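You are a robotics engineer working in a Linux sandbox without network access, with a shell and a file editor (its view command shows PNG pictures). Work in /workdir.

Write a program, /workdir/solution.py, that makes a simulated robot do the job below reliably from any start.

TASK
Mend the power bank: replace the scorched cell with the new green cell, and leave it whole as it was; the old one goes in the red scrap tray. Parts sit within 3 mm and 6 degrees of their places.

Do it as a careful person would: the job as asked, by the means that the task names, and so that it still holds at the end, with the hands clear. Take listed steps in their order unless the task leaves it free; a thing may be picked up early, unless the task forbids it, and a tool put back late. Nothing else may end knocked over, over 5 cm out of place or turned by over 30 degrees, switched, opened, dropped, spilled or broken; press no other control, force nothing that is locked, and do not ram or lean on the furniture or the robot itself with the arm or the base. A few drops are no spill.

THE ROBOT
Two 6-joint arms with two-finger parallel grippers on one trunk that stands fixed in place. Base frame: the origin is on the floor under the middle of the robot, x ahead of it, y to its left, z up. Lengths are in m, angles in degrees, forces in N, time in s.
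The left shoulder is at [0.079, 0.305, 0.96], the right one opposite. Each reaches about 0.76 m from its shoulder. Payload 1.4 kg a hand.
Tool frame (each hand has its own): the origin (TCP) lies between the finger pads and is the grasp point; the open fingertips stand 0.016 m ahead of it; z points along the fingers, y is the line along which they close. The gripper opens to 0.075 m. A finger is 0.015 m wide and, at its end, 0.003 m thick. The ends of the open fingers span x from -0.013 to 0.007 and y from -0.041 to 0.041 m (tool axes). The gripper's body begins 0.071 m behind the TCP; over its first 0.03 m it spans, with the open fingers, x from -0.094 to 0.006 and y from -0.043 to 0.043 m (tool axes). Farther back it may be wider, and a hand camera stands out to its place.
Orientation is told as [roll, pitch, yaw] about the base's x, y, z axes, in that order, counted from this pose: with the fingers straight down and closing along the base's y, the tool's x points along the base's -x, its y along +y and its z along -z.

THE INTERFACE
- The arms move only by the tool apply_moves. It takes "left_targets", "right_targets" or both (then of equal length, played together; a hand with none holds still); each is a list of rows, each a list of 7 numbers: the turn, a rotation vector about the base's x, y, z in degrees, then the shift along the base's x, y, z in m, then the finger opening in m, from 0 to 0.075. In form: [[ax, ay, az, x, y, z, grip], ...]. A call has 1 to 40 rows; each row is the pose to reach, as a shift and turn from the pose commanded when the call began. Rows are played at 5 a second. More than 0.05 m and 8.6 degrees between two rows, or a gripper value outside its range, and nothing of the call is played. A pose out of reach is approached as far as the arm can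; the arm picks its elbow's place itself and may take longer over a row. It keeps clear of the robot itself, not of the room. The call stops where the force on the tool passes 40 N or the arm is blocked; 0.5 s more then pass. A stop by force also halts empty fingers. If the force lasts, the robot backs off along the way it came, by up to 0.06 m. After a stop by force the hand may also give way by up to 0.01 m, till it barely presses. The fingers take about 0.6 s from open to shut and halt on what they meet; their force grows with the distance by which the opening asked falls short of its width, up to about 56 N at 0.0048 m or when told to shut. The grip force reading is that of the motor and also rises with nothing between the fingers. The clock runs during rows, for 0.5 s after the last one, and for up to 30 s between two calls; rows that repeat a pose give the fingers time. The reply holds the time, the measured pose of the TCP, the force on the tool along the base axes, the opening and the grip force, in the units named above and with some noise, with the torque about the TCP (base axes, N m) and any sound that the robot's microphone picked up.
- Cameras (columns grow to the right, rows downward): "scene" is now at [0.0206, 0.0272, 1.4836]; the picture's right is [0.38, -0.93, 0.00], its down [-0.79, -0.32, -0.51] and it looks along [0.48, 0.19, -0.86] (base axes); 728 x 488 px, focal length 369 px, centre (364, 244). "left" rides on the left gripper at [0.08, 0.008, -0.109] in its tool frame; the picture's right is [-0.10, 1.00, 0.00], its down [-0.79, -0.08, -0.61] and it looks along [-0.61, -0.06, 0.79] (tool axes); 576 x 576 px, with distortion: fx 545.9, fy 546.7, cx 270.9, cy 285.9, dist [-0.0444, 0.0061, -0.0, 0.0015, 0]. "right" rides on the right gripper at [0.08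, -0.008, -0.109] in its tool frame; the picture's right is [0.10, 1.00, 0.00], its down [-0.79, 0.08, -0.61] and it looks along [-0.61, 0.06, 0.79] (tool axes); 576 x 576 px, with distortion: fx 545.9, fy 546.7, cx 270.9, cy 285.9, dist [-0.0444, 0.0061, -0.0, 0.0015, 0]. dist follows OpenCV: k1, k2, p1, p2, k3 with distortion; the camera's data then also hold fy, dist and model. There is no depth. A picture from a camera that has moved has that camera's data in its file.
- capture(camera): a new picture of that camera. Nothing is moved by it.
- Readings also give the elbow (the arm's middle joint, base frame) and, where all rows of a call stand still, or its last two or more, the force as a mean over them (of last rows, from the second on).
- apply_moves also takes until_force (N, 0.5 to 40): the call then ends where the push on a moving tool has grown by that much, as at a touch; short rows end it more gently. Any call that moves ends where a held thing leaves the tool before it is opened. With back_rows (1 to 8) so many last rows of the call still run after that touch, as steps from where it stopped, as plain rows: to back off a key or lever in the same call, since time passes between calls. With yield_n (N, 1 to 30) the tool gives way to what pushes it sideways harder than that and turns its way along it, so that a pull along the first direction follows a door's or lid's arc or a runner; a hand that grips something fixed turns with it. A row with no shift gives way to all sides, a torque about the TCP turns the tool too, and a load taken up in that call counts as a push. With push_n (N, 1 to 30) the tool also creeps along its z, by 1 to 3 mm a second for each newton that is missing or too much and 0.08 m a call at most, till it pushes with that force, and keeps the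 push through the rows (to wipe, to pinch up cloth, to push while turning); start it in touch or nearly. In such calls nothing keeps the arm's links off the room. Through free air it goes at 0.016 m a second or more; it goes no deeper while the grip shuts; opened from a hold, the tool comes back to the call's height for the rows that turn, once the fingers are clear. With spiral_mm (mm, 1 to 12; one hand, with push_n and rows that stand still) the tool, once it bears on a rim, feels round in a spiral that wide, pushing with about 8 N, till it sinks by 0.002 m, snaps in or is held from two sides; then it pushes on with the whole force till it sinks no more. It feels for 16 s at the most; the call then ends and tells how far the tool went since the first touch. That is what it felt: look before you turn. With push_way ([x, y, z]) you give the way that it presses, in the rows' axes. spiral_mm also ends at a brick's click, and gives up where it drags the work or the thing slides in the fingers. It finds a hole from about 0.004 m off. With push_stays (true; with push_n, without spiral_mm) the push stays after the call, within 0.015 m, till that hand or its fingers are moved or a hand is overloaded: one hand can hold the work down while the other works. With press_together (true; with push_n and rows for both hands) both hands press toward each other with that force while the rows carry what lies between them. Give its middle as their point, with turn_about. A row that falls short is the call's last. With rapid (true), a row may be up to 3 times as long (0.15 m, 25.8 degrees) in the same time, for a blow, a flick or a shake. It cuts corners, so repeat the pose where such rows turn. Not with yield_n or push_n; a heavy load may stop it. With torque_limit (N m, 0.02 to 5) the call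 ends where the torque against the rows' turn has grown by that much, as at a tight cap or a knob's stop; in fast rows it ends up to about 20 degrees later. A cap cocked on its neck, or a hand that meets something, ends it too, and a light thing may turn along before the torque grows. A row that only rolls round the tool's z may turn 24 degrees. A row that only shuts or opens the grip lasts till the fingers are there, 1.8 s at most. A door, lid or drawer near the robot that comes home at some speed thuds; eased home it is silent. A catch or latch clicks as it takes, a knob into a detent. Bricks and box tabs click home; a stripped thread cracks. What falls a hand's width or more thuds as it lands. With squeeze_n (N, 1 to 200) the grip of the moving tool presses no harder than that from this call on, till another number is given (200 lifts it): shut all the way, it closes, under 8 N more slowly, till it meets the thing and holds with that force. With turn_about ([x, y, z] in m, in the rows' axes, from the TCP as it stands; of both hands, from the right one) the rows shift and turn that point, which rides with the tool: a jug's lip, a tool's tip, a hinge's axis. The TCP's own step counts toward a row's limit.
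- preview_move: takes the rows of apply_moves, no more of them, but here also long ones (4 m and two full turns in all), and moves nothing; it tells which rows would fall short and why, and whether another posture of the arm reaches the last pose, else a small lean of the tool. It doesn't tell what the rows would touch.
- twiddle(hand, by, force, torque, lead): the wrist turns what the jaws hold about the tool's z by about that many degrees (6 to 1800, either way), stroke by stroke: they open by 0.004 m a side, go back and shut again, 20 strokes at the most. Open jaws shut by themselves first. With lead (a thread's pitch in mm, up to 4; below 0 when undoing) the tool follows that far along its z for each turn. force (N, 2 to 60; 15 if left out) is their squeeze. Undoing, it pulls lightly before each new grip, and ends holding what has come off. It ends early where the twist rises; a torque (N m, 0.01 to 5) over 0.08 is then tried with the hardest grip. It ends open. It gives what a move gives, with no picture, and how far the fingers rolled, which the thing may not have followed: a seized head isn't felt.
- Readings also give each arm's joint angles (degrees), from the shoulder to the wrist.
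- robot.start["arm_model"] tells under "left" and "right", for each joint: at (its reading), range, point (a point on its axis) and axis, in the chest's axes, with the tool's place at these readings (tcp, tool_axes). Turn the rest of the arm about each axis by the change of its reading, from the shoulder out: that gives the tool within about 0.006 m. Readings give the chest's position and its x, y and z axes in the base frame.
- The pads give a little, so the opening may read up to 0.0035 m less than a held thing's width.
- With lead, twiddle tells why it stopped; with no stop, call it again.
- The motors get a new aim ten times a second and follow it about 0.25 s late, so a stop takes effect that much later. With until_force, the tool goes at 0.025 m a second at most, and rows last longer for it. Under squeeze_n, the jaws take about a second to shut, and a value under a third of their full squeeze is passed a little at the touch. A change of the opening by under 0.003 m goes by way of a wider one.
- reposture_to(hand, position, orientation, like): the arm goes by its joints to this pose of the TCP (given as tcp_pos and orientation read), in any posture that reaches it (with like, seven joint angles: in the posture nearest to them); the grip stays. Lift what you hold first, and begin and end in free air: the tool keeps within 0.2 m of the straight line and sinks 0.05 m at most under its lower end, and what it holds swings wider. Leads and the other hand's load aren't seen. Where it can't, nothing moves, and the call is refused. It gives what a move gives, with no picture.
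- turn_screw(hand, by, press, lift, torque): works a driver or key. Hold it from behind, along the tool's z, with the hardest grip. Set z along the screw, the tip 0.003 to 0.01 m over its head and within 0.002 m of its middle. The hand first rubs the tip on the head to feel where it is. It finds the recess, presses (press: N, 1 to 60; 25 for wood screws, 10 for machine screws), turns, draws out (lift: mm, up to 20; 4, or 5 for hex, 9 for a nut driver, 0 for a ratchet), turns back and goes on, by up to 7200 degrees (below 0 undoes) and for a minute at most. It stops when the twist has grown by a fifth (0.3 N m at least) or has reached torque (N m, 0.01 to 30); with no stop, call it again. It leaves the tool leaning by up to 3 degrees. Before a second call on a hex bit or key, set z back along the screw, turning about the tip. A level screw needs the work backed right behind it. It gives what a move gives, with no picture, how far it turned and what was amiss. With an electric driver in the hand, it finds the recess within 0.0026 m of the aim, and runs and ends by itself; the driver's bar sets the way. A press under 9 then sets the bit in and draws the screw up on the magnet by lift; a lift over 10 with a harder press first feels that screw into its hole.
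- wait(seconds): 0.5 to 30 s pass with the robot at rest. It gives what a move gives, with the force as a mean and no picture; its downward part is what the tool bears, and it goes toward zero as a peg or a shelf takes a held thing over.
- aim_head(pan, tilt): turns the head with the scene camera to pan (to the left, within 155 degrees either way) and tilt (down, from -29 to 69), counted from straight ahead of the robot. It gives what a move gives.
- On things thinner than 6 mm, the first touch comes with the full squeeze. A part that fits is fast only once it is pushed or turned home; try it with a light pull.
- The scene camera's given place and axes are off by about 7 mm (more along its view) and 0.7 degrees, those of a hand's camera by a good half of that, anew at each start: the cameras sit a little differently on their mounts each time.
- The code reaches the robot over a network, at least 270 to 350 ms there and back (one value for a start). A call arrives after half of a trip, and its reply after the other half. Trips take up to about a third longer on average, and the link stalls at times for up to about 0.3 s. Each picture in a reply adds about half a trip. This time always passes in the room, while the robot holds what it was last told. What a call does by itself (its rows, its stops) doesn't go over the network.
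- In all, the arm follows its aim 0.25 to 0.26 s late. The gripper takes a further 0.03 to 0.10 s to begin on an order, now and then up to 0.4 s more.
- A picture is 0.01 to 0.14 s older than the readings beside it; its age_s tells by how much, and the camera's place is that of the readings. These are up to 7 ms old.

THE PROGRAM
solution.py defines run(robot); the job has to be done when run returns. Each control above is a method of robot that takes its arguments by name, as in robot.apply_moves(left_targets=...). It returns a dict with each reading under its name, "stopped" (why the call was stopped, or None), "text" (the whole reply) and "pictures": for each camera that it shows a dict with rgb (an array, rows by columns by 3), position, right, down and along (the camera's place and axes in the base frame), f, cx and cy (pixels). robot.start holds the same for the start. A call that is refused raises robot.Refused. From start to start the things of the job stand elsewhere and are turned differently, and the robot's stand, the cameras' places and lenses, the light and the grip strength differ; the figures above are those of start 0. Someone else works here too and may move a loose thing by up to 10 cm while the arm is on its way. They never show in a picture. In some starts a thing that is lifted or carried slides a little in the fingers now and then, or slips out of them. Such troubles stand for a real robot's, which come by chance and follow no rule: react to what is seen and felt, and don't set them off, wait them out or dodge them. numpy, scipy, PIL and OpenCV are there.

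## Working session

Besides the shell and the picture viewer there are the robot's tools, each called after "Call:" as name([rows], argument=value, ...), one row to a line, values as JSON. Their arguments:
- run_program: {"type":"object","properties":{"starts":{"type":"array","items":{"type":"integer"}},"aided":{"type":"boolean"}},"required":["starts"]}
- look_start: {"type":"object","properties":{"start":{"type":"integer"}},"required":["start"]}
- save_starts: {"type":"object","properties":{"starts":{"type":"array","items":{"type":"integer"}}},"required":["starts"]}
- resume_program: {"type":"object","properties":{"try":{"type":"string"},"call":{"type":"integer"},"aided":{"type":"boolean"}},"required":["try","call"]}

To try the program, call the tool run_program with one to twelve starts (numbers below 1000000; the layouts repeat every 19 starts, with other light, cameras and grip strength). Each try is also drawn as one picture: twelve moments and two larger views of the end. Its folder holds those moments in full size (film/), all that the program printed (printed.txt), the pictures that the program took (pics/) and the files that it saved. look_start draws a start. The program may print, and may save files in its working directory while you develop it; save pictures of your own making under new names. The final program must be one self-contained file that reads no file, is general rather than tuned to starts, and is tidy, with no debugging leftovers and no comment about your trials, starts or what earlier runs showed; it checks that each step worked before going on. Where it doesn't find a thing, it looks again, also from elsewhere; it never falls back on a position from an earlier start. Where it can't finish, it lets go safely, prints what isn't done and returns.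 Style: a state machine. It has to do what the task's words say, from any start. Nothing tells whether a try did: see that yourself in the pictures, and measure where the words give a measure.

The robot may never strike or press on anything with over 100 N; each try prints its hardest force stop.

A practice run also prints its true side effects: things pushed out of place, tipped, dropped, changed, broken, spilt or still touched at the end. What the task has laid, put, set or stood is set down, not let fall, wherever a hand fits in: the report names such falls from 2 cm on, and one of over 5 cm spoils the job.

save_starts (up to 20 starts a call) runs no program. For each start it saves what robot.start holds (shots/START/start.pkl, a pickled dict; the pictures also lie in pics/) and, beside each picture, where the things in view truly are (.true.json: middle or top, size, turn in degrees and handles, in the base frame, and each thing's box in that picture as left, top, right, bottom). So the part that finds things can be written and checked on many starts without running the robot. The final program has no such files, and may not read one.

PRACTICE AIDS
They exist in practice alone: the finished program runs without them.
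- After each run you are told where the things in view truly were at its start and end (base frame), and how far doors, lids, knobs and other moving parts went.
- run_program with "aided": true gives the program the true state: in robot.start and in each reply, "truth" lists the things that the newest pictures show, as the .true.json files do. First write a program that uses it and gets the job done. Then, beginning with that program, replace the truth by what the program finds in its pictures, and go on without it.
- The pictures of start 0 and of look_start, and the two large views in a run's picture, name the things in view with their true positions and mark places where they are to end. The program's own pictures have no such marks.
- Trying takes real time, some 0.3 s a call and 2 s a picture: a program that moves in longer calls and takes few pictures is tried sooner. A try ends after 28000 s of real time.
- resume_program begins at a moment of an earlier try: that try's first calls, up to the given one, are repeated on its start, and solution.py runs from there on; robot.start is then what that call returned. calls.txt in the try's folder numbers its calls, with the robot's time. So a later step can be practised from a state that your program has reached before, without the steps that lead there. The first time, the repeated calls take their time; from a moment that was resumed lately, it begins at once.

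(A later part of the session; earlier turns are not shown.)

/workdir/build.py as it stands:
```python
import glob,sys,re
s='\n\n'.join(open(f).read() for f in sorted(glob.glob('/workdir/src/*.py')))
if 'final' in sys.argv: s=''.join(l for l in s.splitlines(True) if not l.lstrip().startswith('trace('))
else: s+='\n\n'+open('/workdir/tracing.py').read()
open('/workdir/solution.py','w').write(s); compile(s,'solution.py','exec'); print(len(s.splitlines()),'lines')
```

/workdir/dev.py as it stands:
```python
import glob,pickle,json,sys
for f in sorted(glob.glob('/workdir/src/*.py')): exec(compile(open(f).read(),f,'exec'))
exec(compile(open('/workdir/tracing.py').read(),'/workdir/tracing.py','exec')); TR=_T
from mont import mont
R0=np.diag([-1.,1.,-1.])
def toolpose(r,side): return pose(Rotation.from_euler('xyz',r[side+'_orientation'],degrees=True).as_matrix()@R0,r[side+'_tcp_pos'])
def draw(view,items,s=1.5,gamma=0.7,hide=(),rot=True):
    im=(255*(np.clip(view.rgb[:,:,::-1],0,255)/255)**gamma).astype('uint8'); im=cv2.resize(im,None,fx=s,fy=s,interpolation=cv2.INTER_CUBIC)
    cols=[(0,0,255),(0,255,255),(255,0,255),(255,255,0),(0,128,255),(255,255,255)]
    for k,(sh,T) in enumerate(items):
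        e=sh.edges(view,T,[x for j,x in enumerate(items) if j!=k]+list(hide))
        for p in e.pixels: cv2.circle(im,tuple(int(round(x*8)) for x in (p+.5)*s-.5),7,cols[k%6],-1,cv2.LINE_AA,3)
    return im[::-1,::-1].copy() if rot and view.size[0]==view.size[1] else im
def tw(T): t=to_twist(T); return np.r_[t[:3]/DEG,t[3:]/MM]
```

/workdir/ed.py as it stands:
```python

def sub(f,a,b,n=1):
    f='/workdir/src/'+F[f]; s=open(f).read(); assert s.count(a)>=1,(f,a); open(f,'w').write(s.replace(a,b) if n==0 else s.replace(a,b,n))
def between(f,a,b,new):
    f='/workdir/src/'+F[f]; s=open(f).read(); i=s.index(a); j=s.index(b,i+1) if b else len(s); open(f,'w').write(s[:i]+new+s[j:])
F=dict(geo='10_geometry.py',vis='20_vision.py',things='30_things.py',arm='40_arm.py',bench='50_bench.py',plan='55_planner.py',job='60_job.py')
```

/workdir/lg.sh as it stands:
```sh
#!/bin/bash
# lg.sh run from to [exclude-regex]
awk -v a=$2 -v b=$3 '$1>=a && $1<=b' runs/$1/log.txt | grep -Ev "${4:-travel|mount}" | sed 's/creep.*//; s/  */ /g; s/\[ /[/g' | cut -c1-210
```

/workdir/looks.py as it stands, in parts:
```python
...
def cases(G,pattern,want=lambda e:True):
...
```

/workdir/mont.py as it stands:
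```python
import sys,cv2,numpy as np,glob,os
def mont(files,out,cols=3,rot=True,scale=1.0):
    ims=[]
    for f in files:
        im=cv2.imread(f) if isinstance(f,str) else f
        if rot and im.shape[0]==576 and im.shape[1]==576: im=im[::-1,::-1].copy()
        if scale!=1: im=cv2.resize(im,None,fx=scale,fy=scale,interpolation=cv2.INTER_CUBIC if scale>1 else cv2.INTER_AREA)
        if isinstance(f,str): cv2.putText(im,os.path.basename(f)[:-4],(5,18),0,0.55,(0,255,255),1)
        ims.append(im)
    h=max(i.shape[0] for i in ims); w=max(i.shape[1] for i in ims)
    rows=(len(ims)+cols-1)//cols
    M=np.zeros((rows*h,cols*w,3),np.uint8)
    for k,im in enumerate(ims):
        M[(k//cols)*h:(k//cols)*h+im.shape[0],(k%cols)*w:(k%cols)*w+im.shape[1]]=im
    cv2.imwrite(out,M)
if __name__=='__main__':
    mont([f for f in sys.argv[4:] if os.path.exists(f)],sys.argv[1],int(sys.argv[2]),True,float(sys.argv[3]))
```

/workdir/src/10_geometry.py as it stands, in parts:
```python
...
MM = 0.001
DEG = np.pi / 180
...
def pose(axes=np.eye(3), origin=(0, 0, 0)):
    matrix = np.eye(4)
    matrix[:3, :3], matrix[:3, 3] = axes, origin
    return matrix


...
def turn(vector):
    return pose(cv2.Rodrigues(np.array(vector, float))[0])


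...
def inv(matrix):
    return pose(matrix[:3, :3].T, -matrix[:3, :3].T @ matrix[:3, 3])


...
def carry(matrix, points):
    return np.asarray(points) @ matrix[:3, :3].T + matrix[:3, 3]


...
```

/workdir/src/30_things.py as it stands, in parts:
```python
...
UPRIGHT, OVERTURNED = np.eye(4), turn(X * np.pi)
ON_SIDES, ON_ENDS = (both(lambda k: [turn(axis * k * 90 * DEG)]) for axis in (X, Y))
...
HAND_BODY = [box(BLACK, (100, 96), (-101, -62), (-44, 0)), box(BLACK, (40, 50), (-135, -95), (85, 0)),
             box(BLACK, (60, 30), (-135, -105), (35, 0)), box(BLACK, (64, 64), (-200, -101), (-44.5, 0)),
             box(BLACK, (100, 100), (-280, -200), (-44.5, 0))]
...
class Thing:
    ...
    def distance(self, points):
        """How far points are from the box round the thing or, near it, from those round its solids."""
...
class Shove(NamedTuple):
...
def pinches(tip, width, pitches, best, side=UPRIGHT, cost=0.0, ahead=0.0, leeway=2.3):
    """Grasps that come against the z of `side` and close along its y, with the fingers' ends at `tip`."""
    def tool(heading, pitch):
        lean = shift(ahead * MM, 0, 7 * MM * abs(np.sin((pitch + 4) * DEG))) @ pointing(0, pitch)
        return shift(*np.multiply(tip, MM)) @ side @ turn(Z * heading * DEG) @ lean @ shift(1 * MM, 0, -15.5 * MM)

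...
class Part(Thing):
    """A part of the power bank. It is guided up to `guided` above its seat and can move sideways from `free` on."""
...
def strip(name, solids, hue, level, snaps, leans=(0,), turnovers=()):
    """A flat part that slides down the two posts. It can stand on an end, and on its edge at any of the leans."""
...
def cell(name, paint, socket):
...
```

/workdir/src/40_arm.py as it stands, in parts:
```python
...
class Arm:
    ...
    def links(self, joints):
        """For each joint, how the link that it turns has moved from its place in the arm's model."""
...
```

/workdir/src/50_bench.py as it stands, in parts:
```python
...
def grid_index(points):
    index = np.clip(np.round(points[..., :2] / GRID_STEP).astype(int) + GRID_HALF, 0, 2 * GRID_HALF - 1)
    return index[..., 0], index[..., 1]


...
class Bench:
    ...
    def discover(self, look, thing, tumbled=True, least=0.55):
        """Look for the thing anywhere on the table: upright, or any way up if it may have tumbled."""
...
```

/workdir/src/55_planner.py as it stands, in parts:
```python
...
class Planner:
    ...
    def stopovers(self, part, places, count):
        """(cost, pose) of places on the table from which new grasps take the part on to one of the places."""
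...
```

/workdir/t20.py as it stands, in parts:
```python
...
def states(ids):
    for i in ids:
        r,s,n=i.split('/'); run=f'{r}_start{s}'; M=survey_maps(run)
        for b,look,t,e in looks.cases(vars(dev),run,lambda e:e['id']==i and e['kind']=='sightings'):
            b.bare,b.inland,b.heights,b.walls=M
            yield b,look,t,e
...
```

```bash
cd /workdir; ./lg.sh 035_start373 155 170 "mount|== (rec|next|choo)" | cut -c1-170; echo; ./lg.sh 035_start377 34 56 "mount|== (rec|next|choo)|vise" | cut -c1-170; echo;  ./lg.sh 035_start376 158 172 "mount|== (rec|next|choo)|vise" | cut -c1-170
```

```text
 156 head vise 0.79 50.76
 156 sightings charging board | +y40 s1.36 m0.91 [-206. 101. 8.] | +y40 s1.33 m0.91 [-208. 100. 10.] TRUE [-205.77 98.29 8. ] yaw -30.0 tilt 131
 156 travel left 0.0 [53.3 27.67 61.65]
 157 mv l 19 t 610.4 [-153.2 92.7 92. ] F [-0.1, -0.2, 0.6] gap 74.7 0.0 
 158 vise 0.0 0 corr [0. 0. 0. 0. -0. -0.] 
 158 sightings charging board | +y41 s1.38 m0.93 [-209. 101. 8.] | +y41 s1.37 m0.93 [-208. 101. 8.] TRUE [-205.77 98.29 8. ] yaw -30.0 tilt 131
 158 plan charging board 45.5 left tool z [0.25 0.61 -0.75] at [2.35 16.45 5. ] goal +y0 [69. -69. -69. -211. 96. 11.]
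 158 == approach charging board in the power bank cpu 456
 158 travel left 3.55 [56.59 2. 2. ]
 159 mv l 16 t 645.0 [-208.8 48.3 63.9] F [1.0, 0.6, -1.0] gap 32.6 0.1 
 160 vise 0.0 0 corr [-0. -0. -0. 0. 0. 0.] 
 160 measure charging board True 0.85 168 [0.36 -0.23 -0.52 -0.22 -0.29 -3.31] mid [-207.59 103.39 9.86] TRUE [-205.77 98.29 8. ] yaw -30.0 tilt 131
 161 mv l 7 t 648.1 [-208.2 83.8 34.6] F [-0.7, -0.9, 1.4] gap 32.6 0.0 
 162 vise 0.0 0 corr [0. -0. 0. 0. -0. -0.] 
 162 measure charging board True 0.83 197 [0.32 -0.06 0.76 -1.86 -4.86 0.31] mid [-207.78 106.97 6.01] TRUE [-205.77 98.29 8. ] yaw -30.0 tilt 131
 163 mv l 4 t 650.6 [-207.6 90.9 27.4] F [-9.6, -4.1, 13.0] gap 32.6 0.1 
 164 mv l 3 t 652.0 [-207.9 91.5 26.9] F [-16.1, -5.5, 19.8] gap 32.6 0.0 
 165 mv l 3 t 653.6 [-207.6 91.8 26.5] F [-20.4, -6.4, 24.5] gap 32.6 0.0 
 165 TROUBLE something holds the left arm back
 165 plan charging board 46.5 left tool z [0.25 0.62 -0.74] at [2.35 16.45 5. ] goal +y0 [69. -69. -69. -211. 96. 11.]
 165 == approach charging board in the power bank cpu 458
 165 travel left 3.3 [7.93 2. 2. ]
 166 mv l 8 t 657.7 [-213.6 65.8 50.8] F [0.7, 0.6, -1.2] gap 32.6 0.1 
 167 vise 0.0 0 corr [-0. -0. 0. 0. -0. -0.] 
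 167 measure charging board True 0.83 166 [-0. 0.21 -0.36 -1.54 0.54 -0.4 ] mid [-209.1 107.68 6.7 ] TRUE [-205.77 98.29 8. ] yaw -30.0 tilt 131
 168 mv l 5 t 660.5 [-212.8 92.3 29.4] F [-0.6, 0.1, -0.2] gap 32.6 0.0 stopped in row 5 (left hand): the force on the tool passed its limit at 40 N (the readings are fro
 168 TROUBLE the left arm was stopped in row 5 (left hand): the force on the tool passed its limit at 40 N (the readings are from after the stop); the commanded pose is n
 168 plan charging board 49.5 left tool z [0.25 0.62 -0.74] at [2.35 16.45 5. ] goal +y0 [69. -69. -69. -211. 96. 11.]
 168 == approach charging board in the power bank cpu 460
 168 travel left 3.86 [10.93 2. 2. ]
 169 mv l 8 t 664.5 [-209.4 54.9 60.9] F [1.4, 0.1, 0.5] gap 32.6 0.0 
 170 vise 0.0 0 corr [0. 0. 0. 0. -0. -0.] 
 170 measure charging board True 0.86 182 [0.14 -0.08 -0.92 2.93 3.89 0.24] mid [-207.92 103.82 9.38] TRUE [-205.77 98.29 8. ] yaw -30.0 tilt 131

 35 mv l 7 t 112.6 [-22.5 -0.4 124.1] F [-1.1, 0.7, -0.6] gap 43.4 0.1 
 37 mv l 4 t 115.0 [-9.9 0.8 115.2] F [-0.2, 0.7, -0.1] gap 43.4 0.0 
 38 mv l 2 t 116.2 [-9.6 0.4 114.7] F [-1.8, -0.6, -0.5] gap 43.4 0.0 
 38 == grasp charging board back cpu 167
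 39 mv l 5 t 118.1 [-9.3 -0.2 114.7] F [0.4, 0.1, -1.0] gap 20.9 31.8 
 39 too high 0.46
 39 == lift charging board back cpu 167
 40 mv l 10 t 120.9 [-9.8 -0.8 137. ] F [0.3, -0.3, -1.0] gap 20.9 31.4 heard: pop
 41 hold charging board 0.69 [-0.57 -0.27 0.53 0.06 0.03 -0.86] 0.7 [-0.73 -0.24 0.61 0.2 0.02 -1.11] mid [-1.07 -0.67 126.27] TRUE [-0.71 -0.71 126. ] yaw 0.0 tilt 0
 41 == replan charging board back cpu 168
 43 measure scrap tray True 0.95 23 [-0.04 0.01 -0.13 -0.06 0.15 -0.08] mid [49.13 -116.37 11.81] TRUE [47.38 -116.67 12. ] yaw -33.0 tilt 0
 43 measure new cell True 0.88 7 [0.01 -0. 0. 0.47 0.58 0.07] mid [240.38 -70.82 32.76] TRUE [240.42 -67.88 33. ] yaw 120.0 tilt 0
 43 plan charging board 36.45 left tool z [0.57 -0. -0.82] at [-8.73 -0.04 19.31] goal -x0 [-91. 52. 91. -80. -119. 54.]
 43 == carry_over charging board back cpu 168
 43 travel left 0.09 [15.39 15.39 16.66]
 44 mv l 37 t 132.7 [-86.9 -99. 91.4] F [-0.7, -0.5, 2.5] gap 20.9 32.3 
 45 hold charging board 0.61 [-0.24 -0.2 0.32 0.17 0.07 -1.05] 0.61 [-0.39 -0.17 0.4 0.37 0.07 -1.4 ] mid [-81.47 -108.05 82.69] TRUE [-81.32 -106.77 79. ] yaw 79.0 tilt 
 45 == set_down charging board back cpu 169
 46 mv l 5 t 135.3 [-82.2 -90.6 83.7] F [-2.0, -0.6, 5.1] gap 20.9 31.6 
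 47 mv l 5 t 137.1 [-82.4 -90.9 82.6] F [-1.8, -1.3, 6.7] gap 20.9 31.5 
 48 mv l 5 t 138.9 [-82.6 -91.1 81.7] F [-1.0, -1.6, 8.3] gap 20.9 31.6 
 48 TROUBLE something holds the left arm back
 48 == replan charging board back cpu 169
 50 measure scrap tray True 0.96 23 [-0.02 -0. -0.11 -1.48 -1.31 -0.16] mid [47.14 -116.81 11.73] TRUE [47.38 -116.67 12. ] yaw -33.0 tilt 0
 50 measure new cell True 0.89 7 [0. -0.01 0. -0.52 1.03 0.03] mid [239.39 -70.36 32.72] TRUE [240.42 -67.88 33. ] yaw 120.0 tilt 0
 50 plan charging board 35.78 left tool z [0.43 -0.67 -0.6 ] at [-8.53 -0.07 19.22] goal -x0 [-91. 52. 91. -80. -119. 54.]
 50 == carry_over charging board back cpu 170
 50 travel left 0.0 [16.66 16.6 16.66]
 51 mv l 7 t 143.7 [-83.2 -92.5 80.9] F [0.6, -0.4, 6.0] gap 20.9 31.8 
 52 hold charging board 0.6 [-0.58 -0.13 0.5 -0.15 -0.02 -0.71] 0.61 [-0.6 -0.12 0.49 0.28 0.04 -1.34] mid [-77.54 -101.37 71.6 ] TRUE [-77.07 -98.29 72. ] yaw 68.0 tilt 
 52 == set_down charging board back cpu 170
 53 mv l 4 t 146.0 [-84.4 -93.4 76.8] F [0.3, -2.0, 9.1] gap 20.9 31.9 
 54 mv l 4 t 147.6 [-84.3 -93.3 76.9] F [-1.8, -3.0, 10.3] gap 20.9 31.3 
 55 mv l 4 t 149.4 [-82.4 -89.1 81.6] F [-0.4, -1.1, 0.6] gap 20.9 31.2 stopped in row 4 (left hand): the arm was blocked (forearm on something outside); the commanded po
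 55 TROUBLE the left arm was stopped in row 4 (left hand): the arm was blocked (forearm on something outside); the commanded pose is now the measured one
 55 == replan charging board back cpu 170

 158 sightings charging board | +y41 s1.26 m0.88 [-40. -159. 8.] | +y41 s1.25 m0.88 [-40. -159. 9.] TRUE [-41. -162. 8.] yaw 181.0 tilt 131
 158 travel right 0.0 [53.25 39.29 69.73]
 159 mv r 25 t 443.6 [-89.9 -178.8 93.1] F [-0.4, -0.1, 0.7] gap 75.0 0.0 
 160 sightings charging board | +y40 s1.41 m0.94 [-40. -161. 8.] | +y40 s1.41 m0.94 [-40. -161. 7.] TRUE [-41. -162. 8.] yaw 181.0 tilt 131
 160 plan charging board 47.74 right tool z [-0.1 -0. -1. ] at [-2.35 6.23 -0.41] goal +y40 [116. 67. 31. 54. -129. 14.]
 160 == approach charging board in the power bank cpu 377
 160 travel right 0.0 [58.01 24.45 24.45]
 161 mv r 33 t 481.5 [-16. -163.5 73.9] F [-0.3, 0.0, -0.3] gap 42.8 0.1 
 162 measure charging board False 0.69 130 [-0.84 0.17 0.3 2.05 -1.23 0.98] mid [-42.3 -161.21 6.16] TRUE [-41. -162. 8.] yaw 181.0 tilt 131
 162 sightings charging board | +y40 s1.22 m0.69 [-42. -161. 6.] | +y40 s1.21 m0.69 [-42. -161. 7.] TRUE [-41. -162. 8.] yaw 181.0 tilt 131
 163 mv r 7 t 490.4 [-34. -163.9 30.2] F [0.0, -1.0, -0.3] gap 42.8 0.2 
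 164 measure charging board True 0.7 162 [-0.37 0.07 0.19 0.02 0.22 -0.03] mid [-42.33 -161.06 6.39] TRUE [-41. -162. 8.] yaw 181.0 tilt 131
 165 mv r 3 t 492.6 [-38.3 -166.1 17.2] F [1.0, -0.3, 1.0] gap 42.8 0.1 
 166 mv r 2 t 493.8 [-38.4 -165.9 17.2] F [-0.6, 0.1, 1.5] gap 42.8 0.0 
 167 mv r 2 t 495.1 [-38.5 -166. 17.1] F [-1.2, 0.2, 2.5] gap 42.8 0.3 
 168 mv r 2 t 496.3 [-38.6 -166. 17.1] F [-1.5, -0.4, 2.8] gap 42.8 0.8 
 169 mv r 2 t 497.5 [-38.7 -166. 17.1] F [-2.3, -1.0, 2.7] gap 42.8 0.3 
 170 mv r 2 t 498.8 [-38.6 -165.5 17.2] F [0.6, 1.2, 3.7] gap 42.8 0.3 
 170 == grasp charging board in the power bank cpu 384
 171 mv r 5 t 500.8 [-40.1 -165.9 17.6] F [-0.2, -0.6, 0.1] gap 7.8 41.7 stopped in row 5 (right hand): the held thing left the tool; the commanded pose is now the measur
 171 TROUBLE the right arm was stopped in row 5 (right hand): the held thing left the tool; the commanded pose is now the measured one
 172 mv r 2 t 502.0 [-40.3 -165. 17.4] F [0.8, 1.4, 1.5] gap 7.8 41.8 
```

```bash
cd /workdir; a=runs/035_start373; b=runs/035_start377; python mont.py v/a.png 4 0.45 $a/f0156.jpg $a/f0162.jpg $b/f0050.jpg $b/f0052.jpg
```

```text
(no output)
```

View /workdir/v/a.png

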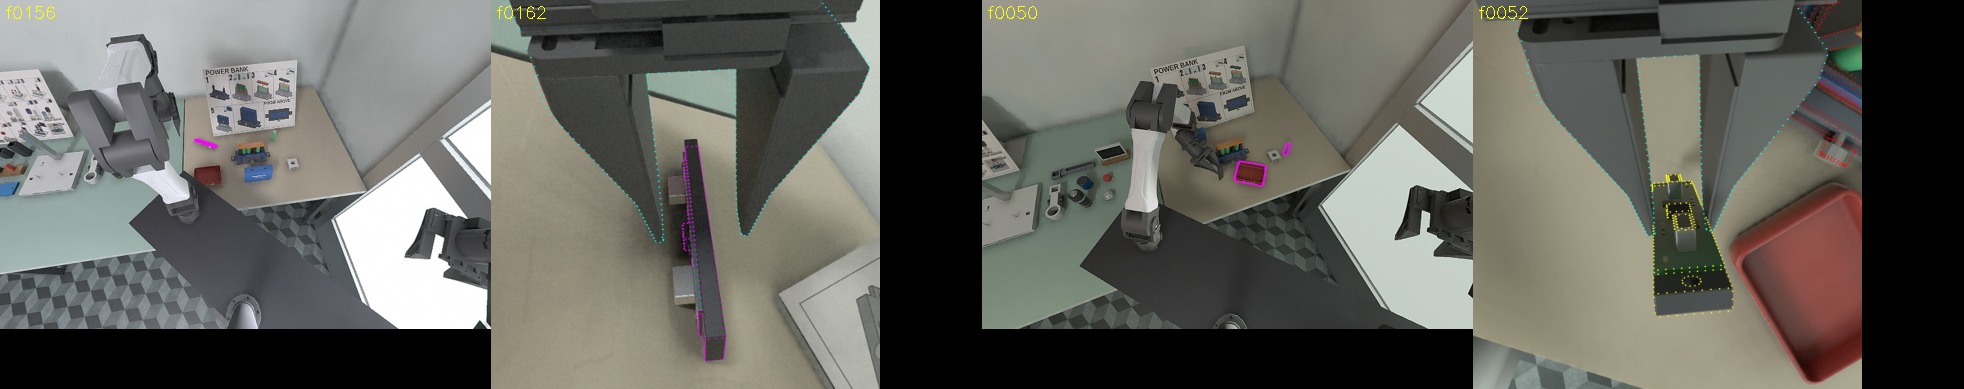

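```bash
cd /workdir; export OMP_NUM_THREADS=1 OPENBLAS_NUM_THREADS=1; cat > t47.py <<'EOF'
from t20 import *
for i in sys.argv[1:]:
    r,s,n=i.split('/'); run=f'{r}_start{s}'
    for b,look,t,e in looks.cases(vars(dev),run,lambda e:e['id']==i):
        a=[a for a in b.arms if a.side==e['cam']][0]
        print(i,'q',(a.joints/DEG).round(),'tcp',(a.pose[:3,3]/MM).round())
        L=list(a.links(a.joints))
        for k in range(1,5):
            p=carry(L[k],a.limbs[k].corners); print('  limb',k,'end',(carry(L[k],a.pivots[k+1])/MM).round(),'above',round((p[:,2]-b.heights[grid_index(p)]).min()/MM),'plate',round(b.plate.distance(p).min()/MM))
        for so in HAND_BODY[:2]:
            p=carry(a.pose,so.corners); print('  body lowest',(p[p[:,2].argmin()]/MM).round())
        break
EOF
python t47.py 035/377/52 035/373/162; grep "measure charging" runs/035_start373/log.txt | awk '$1>160 && $1<200' | sed 's/  */ /g' | cut -c1-150
```

```text
035/377/52 q [-15.  52.  98.  61.  45.  45.] tcp [-83. -93.  81.]
  limb 1 end [-242.  -85.  391.] above 180 plate -36
  limb 2 end [-156.   64.  207.] above 157 plate 104
  limb 3 end [-158.   60.  123.] above 74 plate 229
  limb 4 end [-160.    7.  122.] above 72 plate 189
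  body lowest [-177.  -25.   40.]
  body lowest [-128.  -76.  189.]
035/373/162 q [-55.  28. 148. -37.  71.  57.] tcp [-208.   84.   35.]
  limb 1 end [-271. -145.  463.] above 180 plate -36
  limb 2 end [-285.  -68.  223.] above 174 plate 25
  limb 3 end [-300.    9.  193.] above 116 plate 24
  limb 4 end [-287.    3.  142.] above 70 plate 89
  body lowest [-236.   12.   49.]
  body lowest [-147.  -38.   80.]
 162 measure charging board True 0.83 197 [ 0.32 -0.06 0.76 -1.86 -4.86 0.31] mid [-207.78 106.97 6.01] TRUE [-205.77 98.29 8. ] yaw -30.0 tilt 131
 167 measure charging board True 0.83 166 [-0. 0.21 -0.36 -1.54 0.54 -0.4 ] mid [-209.1 107.68 6.7 ] TRUE [-205.77 98.29 8. ] yaw -30.0 tilt 131
 170 measure charging board True 0.86 182 [ 0.14 -0.08 -0.92 2.93 3.89 0.24] mid [-207.92 103.82 9.38] TRUE [-205.77 98.29 8. ] yaw -30.0 tilt 131
 172 measure charging board True 0.83 199 [-0.05 -0.02 -0.9 -0.35 -0.38 0.22] mid [-208.19 104.07 8.96] TRUE [-205.77 98.29 8. ] yaw -30.0 tilt 131
 177 measure charging board True 0.86 183 [-0.13 0.16 -0.46 -0.67 -0.68 -0.28] mid [-208.45 104.96 8.68] TRUE [-205.77 98.29 8. ] yaw -30.0 tilt 131
 180 measure charging board True 0.8 192 [ 0.74 -0.06 0.17 -1.43 -1.04 -0.32] mid [-209.25 106.54 8.1 ] TRUE [-205.77 98.29 8. ] yaw -30.0 tilt 131
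 183 measure charging board True 0.85 174 [-0.4 -0.03 -0.46 1.77 -0.01 0.04] mid [-207.74 105.64 8.04] TRUE [-205.77 98.29 8. ] yaw -30.0 tilt 131
 185 measure charging board True 0.84 192 [-0.12 -0.1 1.43 -1.18 -2.31 0.26] mid [-208.22 107.43 6.22] TRUE [-205.77 98.29 8. ] yaw -30.0 tilt 131
 191 measure charging board False 0.44 76 [ 0.39 -0.93 0.86 1.91 2.86 3.55] mid [-208.9 102.64 5.88] TRUE [-205.06 101.82 10. ] yaw -31.0 tilt 108
 197 measure charging board False 0.38 43 [ 0.05 -0.13 5.95 2.9 -2.65 -0.09] mid [-199.64 112.15 7.58] TRUE [-203.65 104.65 11. ] yaw -30.0 tilt 90
```

```bash
cd /workdir; export OMP_NUM_THREADS=1 OPENBLAS_NUM_THREADS=1; cat > p.py <<'EOF'
from ed import *
between('things','def strip(','def cell(','''def strip(name, solids, hue, level, snaps, leans=(0,), turnovers=()):
    """A flat part that slides down the two posts. On its edge, it can rest at any of the leans.

    Unless it has turnovers of its own, it is righted from its back by way of standing on an end.
    """
    grasps, rests = [], []
    for x in (0, -22, 22, -40, 40):
        grasps += [grasp._replace(seats=grasp.seats and abs(x) < 30)
                   for grasp in pinches((x, 0, 3), 21.4, range(-25, 46, 10), 5, cost=abs(x) / 5)]
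        grasps += pinches((x, 0, 6), 21.4, (-20, 5, 30), 5, OVERTURNED, abs(x) / 5)
    for lean, side in itertools.product(leans, (-1, 1)):
        rests.append(turn(X * side * (90 + lean) * DEG))
        grasps += pinches(5 * Z - lean / 5 * rests[-1][2, :3], 10.5 + lean / 4, (-20, 5, 30), 5, inv(rests[-1]))
    if not turnovers:
        rests += ON_ENDS
        for x, (z, side) in itertools.product((-30, 30), ((3, UPRIGHT), (6, OVERTURNED))):
            grasps += pinches((x, 0, z), 21.4, (-55, -40, 45, 55), 5, side, 4)
    turnovers = itertools.chain(turnovers, *map(lay_overs, leans))
    return Part(name, solids, hue, rests, grasps, turnovers, (0, 0, level), 102.2 - level, 102.2 - level, snaps)


''')
EOF
PYTHONPATH=. python p.py; python build.py; cat > t48.py <<'EOF'
from t20 import *
import cProfile,pstats
for b,look,t,e in states(['033/359/221']):
    b.discover(look,t); P=Planner(b)
    a=b.arms[0]; print((a.pivots*1000).round(),a.axes.round(2),(a.zero/DEG).round(),(a.limits/DEG).round(),a.tool.round(3))
    pr=cProfile.Profile(); t0=time.time(); pr.enable(); S=P.stopovers(t,[(0,t.seat)],1); pr.disable(); print(time.time()-t0,sum(c for c,p in S if c<np.inf))
    pstats.Stats(pr).sort_stats('cumtime').print_stats(16)
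EOF
python t48.py | grep -v "^$" | cut -c1-130
```

```text
2101 lines
[[  60.  300.  919.]
 [  74.  286.  960.]
 [ 130.  232. 1212.]
 [ 310.   58. 1242.]
 [ 339.   30. 1169.]
 [ 311.   58. 1133.]] [[ 0.    0.   -1.  ]
 [ 0.7   0.72  0.  ]
 [ 0.7   0.72  0.  ]
 [ 0.7   0.72  0.  ]
 [ 0.72 -0.7   0.01]
 [-0.01  0.    1.  ]] [44. 17. 80. 83. 90. 44.] [[-144.  -84.   28.  -84.    6. -114.]
 [ 169.  114.  171.   84.  174.  114.]] [[-1.    0.01  0.01  0.27]
 [ 0.    1.   -0.    0.06]
 [-0.01 -0.   -1.    1.  ]
 [ 0.    0.    0.    1.  ]]
32.2212233543396 4946.941930650422
         17591878 function calls (17591870 primitive calls) in 32.221 seconds
   Ordered by: cumulative time
   List reduced from 223 to 16 due to restriction <16>
   ncalls  tottime  percall  cumtime  percall filename:lineno(function)
        1    0.001    0.001   32.221   32.221 /workdir/src/55_planner.py:118(stopovers)
     6228    0.080    0.000   30.826    0.005 /workdir/src/55_planner.py:40(strain)
      145    0.018    0.000   27.039    0.186 /workdir/src/55_planner.py:122(efforts)
    22484    0.085    0.000   27.019    0.001 /workdir/src/55_planner.py:53(effort)
     6542    0.026    0.000   17.240    0.003 /workdir/src/40_arm.py:148(joints_for)
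     6542    0.835    0.000   16.977    0.003 /workdir/src/40_arm.py:78(solve)
     9962    0.224    0.000   11.628    0.001 /workdir/src/55_planner.py:29(room)
     9962    0.598    0.000   11.033    0.001 /workdir/src/50_bench.py:375(clearance)
    46108    0.850    0.000   10.504    0.000 /workdir/src/40_arm.py:67(forward)
   116720    0.543    0.000   10.101    0.000 /workdir/src/30_things.py:112(distance)
   322756    1.822    0.000    6.096    0.000 /workdir/src/40_arm.py:58(links)
   127900    3.884    0.000    5.836    0.000 /workdir/src/30_things.py:88(box_distance)
    41104    1.510    0.000    5.212    0.000 /workdir/src/10_geometry.py:73(difference)
       72    0.002    0.000    4.636    0.064 /workdir/src/55_planner.py:161(turnovers)
       72    0.015    0.000    4.634    0.064 /workdir/src/55_planner.py:144(shoves)
   283262    0.415    0.000    4.437    0.000 /workdir/src/10_geometry.py:34(turn)
```

```bash
cd /workdir && python build.py final && wc -l solution.py && grep -n -i -E "trace|truth|open\(|pickle|imwrite|debug|TODO|start [0-9]|trial" solution.py | head -30; ls; cat st.sh
```

```text
2014 lines
2014 solution.py
__pycache__
ba.py
build.py
dev.py
drops.py
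e1.py
e2.py
e3.py
e4.py
e5.py
e6.py
e7.py
ed.py
exp.sh
explib.py
explib2.py
fitsets.py
harvest.py
inside.py
kin.py
kin_obs.pkl
lg.sh
looks.py
mont.py
o1.txt
o2.txt
old
p.py
pics
pm.py
reach.pkl
rec.py
runs
servo.pkl
servo.py
shots
sm.sh
snap.py
solution.py
src
st.sh
start0
story.py
t.py
t10.py
t11.py
t12.py
t13.py
t14.py
t15.py
t16.py
t17.py
t18.py
t19.py
t2.py
t20.py
t21.py
t22.py
t23.py
t24.py
t25.py
t26.py
t27.py
t28.py
t29.py
t3.py
t30.py
t31.py
t32.py
t33.py
t34.py
t35.py
t36.py
t37.py
t38.py
t39.py
t40.py
t41.py
t42.py
t43.py
t44.py
t45.py
t46.py
t47.py
t48.py
t7.py
t8.py
t9.py
tcases.py
tplan.py
tr.py
tr2.py
tracing.py
v
#!/bin/bash
python story.py "$@" | sed -E 's/the fingers did not close well on the [a-z ]*/badclose /g; s/the (cover|charging board|contact bridge|new cell|scorched cell) //g; s/neither hand can put[a-z ]*/noplan /g; s/was stopped in row//g; s/slipped out of the[a-z ]*/slip /g; s/is not where it was/gone/g; s/did not stay where[a-z ]*/nostay /g'
```

Call:
run_program(starts=[400,401,402,403,404,405,406,407,408,409,410,411])

```text
start 400: the program ran to its end; ended at 464 s after 241 calls; force stops 0; side effects: none; picture: runs/036_start400/film.png
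truly, at the start (base frame, m): new green cell middle [0.495, 0.121, 0.763], turned 28.0 degrees; blue cover middle [0.48, -0.03, 0.807], turned -90.0 degrees; red scrap tray top [0.354, -0.076, 0.734], turned 15.0 degrees; red scrap tray middle [0.354, -0.076, 0.742], turned 15.0 degrees; white cell holder middle [0.41, -0.21, 0.739], turned -90.0 degrees
truly, at the end (base frame, m): new green cell middle [0.48, -0.04, 0.783], turned 74.0 degrees; blue cover middle [0.48, -0.03, 0.807], turned -90.0 degrees; scorched cell middle [0.357, -0.072, 0.767], turned -86.0 degrees; red scrap tray top [0.354, -0.076, 0.734], turned 15.0 degrees; white cell holder middle [0.41, -0.21, 0.739], turned -90.0 degrees; silver lens adapter middle [0.465, 0.475, 0.742], turned -90.0 degrees; zoom lens middle [0.465, 0.555, 0.776], turned -90.0 degrees; red column knob middle [0.55, 0.475, 0.739], turned -90.0 degrees; red scrap tray middle [0.354, -0.076, 0.742], turned 15.0 degrees; blue camera middle [0.55, 0.555, 0.75], turned -90.0 degrees; small monitor middle [0.645, 0.435, 0.775], turned -90.0 degrees
The power bank is mended.

start 401: the program ran to its end; ended at 440 s after 236 calls; force stops 0; side effects: none; picture: runs/036_start401/film.png
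truly, at the start (base frame, m): new green cell middle [0.457, 0.403, 0.763], turned 137.0 degrees; blue cover middle [0.431, 0.247, 0.807], turned -45.0 degrees; red scrap tray top [0.233, 0.332, 0.734], turned -45.0 degrees; red scrap tray middle [0.233, 0.332, 0.742], turned -45.0 degrees; power bank leaflet middle [0.584, 0.496, 0.863], turned -53.0 degrees; silver lens adapter middle [0.064, 0.594, 0.742], turned -45.0 degrees; red column knob middle [0.124, 0.654, 0.739], turned -45.0 degrees; white cell holder middle [0.509, 0.071, 0.739], turned -45.0 degrees
truly, at the end (base frame, m): blue cover middle [0.431, 0.247, 0.807], turned -45.0 degrees; scorched cell middle [0.252, 0.312, 0.767], turned -85.0 degrees; red scrap tray top [0.233, 0.332, 0.734], turned -45.0 degrees; red scrap tray middle [0.233, 0.332, 0.742], turned -45.0 degrees; small monitor middle [0.219, 0.693, 0.775], turned -45.0 degrees; wooden monitor holder middle [0.219, 0.693, 0.739], turned -45.0 degrees; zoom lens middle [0.007, 0.651, 0.776], turned -45.0 degrees; power bank leaflet middle [0.584, 0.496, 0.863], turned -53.0 degrees
The power bank is mended.

start 402: the program ran to its end; ended at 550 s after 281 calls; force stops 0; side effects: none; picture: runs/036_start402/film.png
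truly, at the start (base frame, m): new green cell middle [0.29, -0.147, 0.763], turned 127.0 degrees; blue cover middle [0.48, -0.03, 0.807], turned -90.0 degrees; red scrap tray top [0.4, 0.17, 0.734], turned -90.0 degrees; red scrap tray middle [0.4, 0.17, 0.742], turned -90.0 degrees; white cell holder middle [0.41, -0.21, 0.739], turned -90.0 degrees
truly, at the end (base frame, m): blue cover middle [0.48, -0.03, 0.807], turned -90.0 degrees; scorched cell middle [0.402, 0.146, 0.767], turned -110.0 degrees; red scrap tray top [0.4, 0.17, 0.734], turned -90.0 degrees; white cell holder middle [0.41, -0.21, 0.739], turned -90.0 degrees; silver lens adapter middle [0.465, 0.475, 0.742], turned -90.0 degrees; red scrap tray middle [0.4, 0.17, 0.742], turned -90.0 degrees; zoom lens middle [0.465, 0.555, 0.776], turned -90.0 degrees; red column knob middle [0.55, 0.475, 0.739], turned -90.0 degrees; blue camera middle [0.55, 0.555, 0.75], turned -90.0 degrees; small monitor middle [0.645, 0.435, 0.775], turned -90.0 degrees
grasp: the fingers did not close well on the contact bridge
The power bank is mended.

start 403: the program ran to its end; ended at 517 s after 254 calls; force stops 0; side effects: none; picture: runs/036_start403/film.png
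truly, at the start (base frame, m): new green cell middle [0.511, -0.172, 0.763], turned 179.0 degrees; blue cover middle [0.48, -0.03, 0.807], turned -90.0 degrees; red scrap tray top [0.4, 0.17, 0.734], turned -90.0 degrees; red scrap tray middle [0.4, 0.17, 0.742], turned -90.0 degrees; white cell holder middle [0.41, -0.21, 0.739], turned -90.0 degrees
truly, at the end (base frame, m): new green cell middle [0.48, -0.041, 0.783], turned 178.0 degrees; blue cover middle [0.48, -0.03, 0.807], turned -90.0 degrees; scorched cell middle [0.403, 0.174, 0.767], turned -129.0 degrees; red scrap tray top [0.4, 0.17, 0.734], turned -90.0 degrees; red scrap tray middle [0.4, 0.17, 0.742], turned -90.0 degrees; white cell holder middle [0.41, -0.21, 0.739], turned -90.0 degrees; silver lens adapter middle [0.465, 0.475, 0.742], turned -90.0 degrees; zoom lens middle [0.465, 0.555, 0.776], turned -90.0 degrees; red column knob middle [0.55, 0.475, 0.739], turned -90.0 degrees; blue camera middle [0.55, 0.555, 0.75], turned -90.0 degrees; small monitor middle [0.645, 0.435, 0.775], turned -90.0 degrees
The power bank is mended.

start 404: the program ran to its end; ended at 506 s after 259 calls; force stops 0; side effects: none; picture: runs/036_start404/film.png
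truly, at the start (base frame, m): new green cell middle [0.48, -0.171, 0.763], turned -26.0 degrees; blue cover middle [0.48, -0.03, 0.807], turned -90.0 degrees; red scrap tray top [0.4, 0.17, 0.734], turned -90.0 degrees; red scrap tray middle [0.4, 0.17, 0.742], turned -90.0 degrees; white cell holder middle [0.41, -0.21, 0.739], turned -90.0 degrees; power bank leaflet middle [0.66, -0.032, 0.863], turned -84.0 degrees
truly, at the end (base frame, m): new green cell middle [0.48, -0.041, 0.783], turned -27.0 degrees; blue cover middle [0.48, -0.03, 0.807], turned -90.0 degrees; scorched cell middle [0.404, 0.175, 0.767], turned -129.0 degrees; red scrap tray top [0.4, 0.17, 0.734], turned -90.0 degrees; white cell holder middle [0.41, -0.21, 0.739], turned -90.0 degrees; silver lens adapter middle [0.465, 0.475, 0.742], turned -90.0 degrees; red scrap tray middle [0.4, 0.17, 0.742], turned -90.0 degrees; zoom lens middle [0.465, 0.555, 0.776], turned -90.0 degrees; red column knob middle [0.55, 0.475, 0.739], turned -90.0 degrees; blue camera middle [0.55, 0.555, 0.75], turned -90.0 degrees; small monitor middle [0.645, 0.435, 0.775], turned -90.0 degrees
The power bank is mended.

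start 405: the program ran to its end; ended at 459 s after 234 calls; force stops 0; side effects: none; picture: runs/036_start405/film.png
truly, at the start (base frame, m): new green cell middle [0.43, 0.131, 0.763], turned 168.0 degrees; blue cover middle [0.431, 0.247, 0.807], turned -45.0 degrees; red scrap tray top [0.233, 0.332, 0.734], turned -45.0 degrees; red scrap tray middle [0.233, 0.332, 0.742], turned -45.0 degrees; small monitor middle [0.219, 0.693, 0.775], turned -45.0 degrees; power bank leaflet middle [0.635, 0.406, 0.863], turned -64.0 degrees; white cell holder middle [0.509, 0.071, 0.739], turned -45.0 degrees
truly, at the end (base frame, m): blue cover middle [0.431, 0.247, 0.807], turned -45.0 degrees; scorched cell middle [0.262, 0.324, 0.767], turned -84.0 degrees; red scrap tray top [0.233, 0.332, 0.734], turned -45.0 degrees; red scrap tray middle [0.233, 0.332, 0.742], turned -45.0 degrees; small monitor middle [0.219, 0.693, 0.775], turned -45.0 degrees; wooden monitor holder middle [0.219, 0.693, 0.739], turned -45.0 degrees; zoom lens middle [0.007, 0.651, 0.776], turned -45.0 degrees; power bank leaflet middle [0.635, 0.406, 0.863], turned -64.0 degrees
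The power bank is mended.

start 406: the program ran to its end; ended at 478 s after 233 calls; force stops 0; side effects: none; picture: runs/036_start406/film.png
truly, at the start (base frame, m): new green cell middle [0.33, 0.456, 0.763], turned 105.0 degrees; blue cover middle [0.396, 0.354, 0.807], turned -45.0 degrees; red scrap tray top [0.198, 0.438, 0.734], turned -45.0 degrees; red scrap tray middle [0.198, 0.438, 0.742], turned -45.0 degrees; white cell holder middle [0.474, 0.177, 0.739], turned -45.0 degrees; power bank leaflet middle [0.583, 0.602, 0.863], turned -40.0 degrees
truly, at the end (base frame, m): blue cover middle [0.396, 0.354, 0.807], turned -45.0 degrees; scorched cell middle [0.229, 0.433, 0.767], turned 115.0 degrees; red scrap tray top [0.198, 0.438, 0.734], turned -45.0 degrees; red scrap tray middle [0.198, 0.438, 0.742], turned -45.0 degrees; small monitor middle [0.184, 0.799, 0.775], turned -45.0 degrees; zoom lens middle [-0.028, 0.757, 0.776], turned -45.0 degrees
The power bank is mended.

start 407: the program ran to its end; ended at 464 s after 245 calls; force stops 0; side effects: none; picture: runs/036_start407/film.png
truly, at the start (base frame, m): new green cell middle [0.582, 0.304, 0.763], turned 3.0 degrees; blue cover middle [0.431, 0.389, 0.807], turned -45.0 degrees; red scrap tray top [0.233, 0.474, 0.734], turned -45.0 degrees; red scrap tray middle [0.233, 0.474, 0.742], turned -45.0 degrees; silver lens adapter middle [0.064, 0.735, 0.742], turned -45.0 degrees; zoom lens middle [0.007, 0.792, 0.776], turned -45.0 degrees; blue camera middle [0.067, 0.852, 0.75], turned -45.0 degrees
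truly, at the end (base frame, m): blue cover middle [0.431, 0.389, 0.807], turned -45.0 degrees; scorched cell middle [0.234, 0.471, 0.767], turned -24.0 degrees; red scrap tray top [0.233, 0.474, 0.734], turned -45.0 degrees; red scrap tray middle [0.233, 0.474, 0.742], turned -45.0 degrees; zoom lens middle [0.007, 0.792, 0.776], turned -45.0 degrees; wooden monitor holder middle [0.219, 0.834, 0.739], turned -45.0 degrees
The power bank is mended.

start 408: the program ran to its end; ended at 591 s after 264 calls; force stops 0; side effects: none; picture: runs/036_start408/film.png
truly, at the start (base frame, m): new green cell middle [0.571, 0.23, 0.763], turned 94.0 degrees; blue cover middle [0.396, 0.353, 0.807], turned -45.0 degrees; red scrap tray top [0.198, 0.438, 0.734], turned -45.0 degrees; red scrap tray middle [0.198, 0.438, 0.742], turned -45.0 degrees; power bank leaflet middle [0.614, 0.541, 0.863], turned -31.0 degrees; white cell holder middle [0.474, 0.177, 0.739], turned -45.0 degrees; small monitor middle [0.184, 0.799, 0.775], turned -45.0 degrees; wooden monitor holder middle [0.184, 0.799, 0.739], turned -45.0 degrees; silver lens adapter middle [0.028, 0.7, 0.742], turned -45.0 degrees; red column knob middle [0.089, 0.76, 0.739], turned -45.0 degrees
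truly, at the end (base frame, m): blue cover middle [0.396, 0.353, 0.807], turned -45.0 degrees; scorched cell middle [0.196, 0.436, 0.767], turned 165.0 degrees; red scrap tray top [0.197, 0.437, 0.734], turned -46.0 degrees; red scrap tray middle [0.197, 0.437, 0.742], turned -46.0 degrees; small monitor middle [0.184, 0.799, 0.775], turned -45.0 degrees; zoom lens middle [-0.028, 0.757, 0.776], turned -45.0 degrees
The power bank is mended.

start 409: the program ran to its end; ended at 497 s after 264 calls; force stops 0; side effects: none; picture: runs/036_start409/film.png
truly, at the start (base frame, m): new green cell middle [0.606, 0.275, 0.763], turned 98.0 degrees; blue cover middle [0.502, 0.247, 0.807], turned -45.0 degrees; red scrap tray top [0.457, 0.122, 0.734], turned 162.0 degrees; red scrap tray middle [0.457, 0.122, 0.742], turned 162.0 degrees; silver lens adapter middle [0.134, 0.594, 0.742], turned -45.0 degrees; white cell holder middle [0.58, 0.071, 0.739], turned -45.0 degrees; red column knob middle [0.194, 0.654, 0.739], turned -45.0 degrees
truly, at the end (base frame, m): blue cover middle [0.502, 0.247, 0.807], turned -45.0 degrees; scorched cell middle [0.459, 0.122, 0.767], turned -38.0 degrees; red scrap tray top [0.458, 0.122, 0.734], turned 162.0 degrees; red column knob middle [0.194, 0.654, 0.739], turned -45.0 degrees; small monitor middle [0.29, 0.693, 0.775], turned -45.0 degrees; wooden monitor holder middle [0.29, 0.693, 0.739], turned -45.0 degrees
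The power bank is mended.

start 410: the program ran to its end; ended at 447 s after 227 calls; force stops 0; side effects: none; picture: runs/036_start410/film.png
truly, at the start (base frame, m): new green cell middle [0.489, 0.32, 0.763], turned -81.0 degrees; blue cover middle [0.431, 0.247, 0.807], turned -45.0 degrees; red scrap tray top [0.353, 0.195, 0.734], turned -60.0 degrees; red scrap tray middle [0.353, 0.195, 0.742], turned -60.0 degrees; power bank leaflet middle [0.556, 0.483, 0.863], turned -43.0 degrees; silver lens adapter middle [0.064, 0.594, 0.742], turned -45.0 degrees; wooden monitor holder middle [0.219, 0.693, 0.739], turned -45.0 degrees; white cell holder middle [0.509, 0.071, 0.739], turned -45.0 degrees
truly, at the end (base frame, m): blue cover middle [0.431, 0.247, 0.807], turned -45.0 degrees; scorched cell middle [0.351, 0.194, 0.767], turned -41.0 degrees; red scrap tray top [0.353, 0.195, 0.734], turned -60.0 degrees; small monitor middle [0.219, 0.693, 0.775], turned -45.0 degrees; wooden monitor holder middle [0.219, 0.693, 0.739], turned -45.0 degrees; zoom lens middle [0.007, 0.651, 0.776], turned -45.0 degrees; power bank leaflet middle [0.556, 0.483, 0.863], turned -43.0 degrees; red scrap tray middle [0.353, 0.195, 0.742], turned -60.0 degrees
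The power bank is mended.

start 411: the program ran to its end; ended at 484 s after 257 calls; force stops 0; side effects: none; picture: runs/036_start411/film.png
truly, at the start (base frame, m): new green cell middle [0.578, 0.287, 0.763], turned 108.0 degrees; blue cover middle [0.431, 0.318, 0.807], turned -45.0 degrees; red scrap tray top [0.233, 0.403, 0.734], turned -45.0 degrees; red scrap tray middle [0.233, 0.403, 0.742], turned -45.0 degrees; power bank leaflet middle [0.626, 0.455, 0.863], turned -41.0 degrees; small monitor middle [0.219, 0.764, 0.775], turned -45.0 degrees; white cell holder middle [0.509, 0.141, 0.739], turned -45.0 degrees; silver lens adapter middle [0.064, 0.665, 0.742], turned -45.0 degrees; wooden monitor holder middle [0.219, 0.764, 0.739], turned -45.0 degrees; red column knob middle [0.124, 0.725, 0.739], turned -45.0 degrees
truly, at the end (base frame, m): blue cover middle [0.431, 0.318, 0.807], turned -45.0 degrees; scorched cell middle [0.265, 0.397, 0.767], turned -44.0 degrees; red scrap tray top [0.233, 0.403, 0.734], turned -45.0 degrees; red scrap tray middle [0.233, 0.403, 0.742], turned -45.0 degrees; zoom lens middle [0.007, 0.721, 0.776], turned -45.0 degrees
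The power bank is mended.
```

```bash
cd /workdir && export OMP_NUM_THREADS=1 OPENBLAS_NUM_THREADS=1 && cp solution.py old/final_036.py && cat inside.py && python inside.py 036
```

```text
import sys,glob,cv2,numpy as np,os,json,pickle
from mont import mont
# bank position by layout
pos={}
for f in glob.glob('shots/*/pics/*scene*.true.json'):
    n=int(f.split('/')[1]); d=json.load(open(f)); d=d if isinstance(d,list) else d.get('things',d.get('truth'))
    for t in d:
        if t['name']=='blue cover' and 'centre' in t: pos[n%19]=np.array(t['centre'])
def crop(f,p,r=34):
    j=json.load(open(f[:-4]+'.json')); v=p-np.array(j['position']); z=v@j['along']
    u,w=int(j['cx']+j['f']*(v@j['right'])/z),int(j['cy']+j['f']*(v@j['down'])/z)
    im=cv2.imread(f)[w-r:w+r,u-r:u+r]
    return cv2.resize((255*(im/255)**.65).astype('uint8'),(190,190),interpolation=cv2.INTER_CUBIC)
ims=[]
for d in sorted(glob.glob(f'runs/{sys.argv[1]}_*')):
    n=int(d.split('start')[1]); sc=sorted(glob.glob(d+'/pics/*scene.png'),key=lambda f:int(os.path.basename(f).split('_')[0]))
    for k,f in enumerate(sc[-4:]):
        im=crop(f,pos[n%19])
        if k==0: cv2.putText(im,str(n),(3,20),0,.7,(0,255,255),2)
        ims.append(im)
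mont(ims,'v/a.png',8)
```

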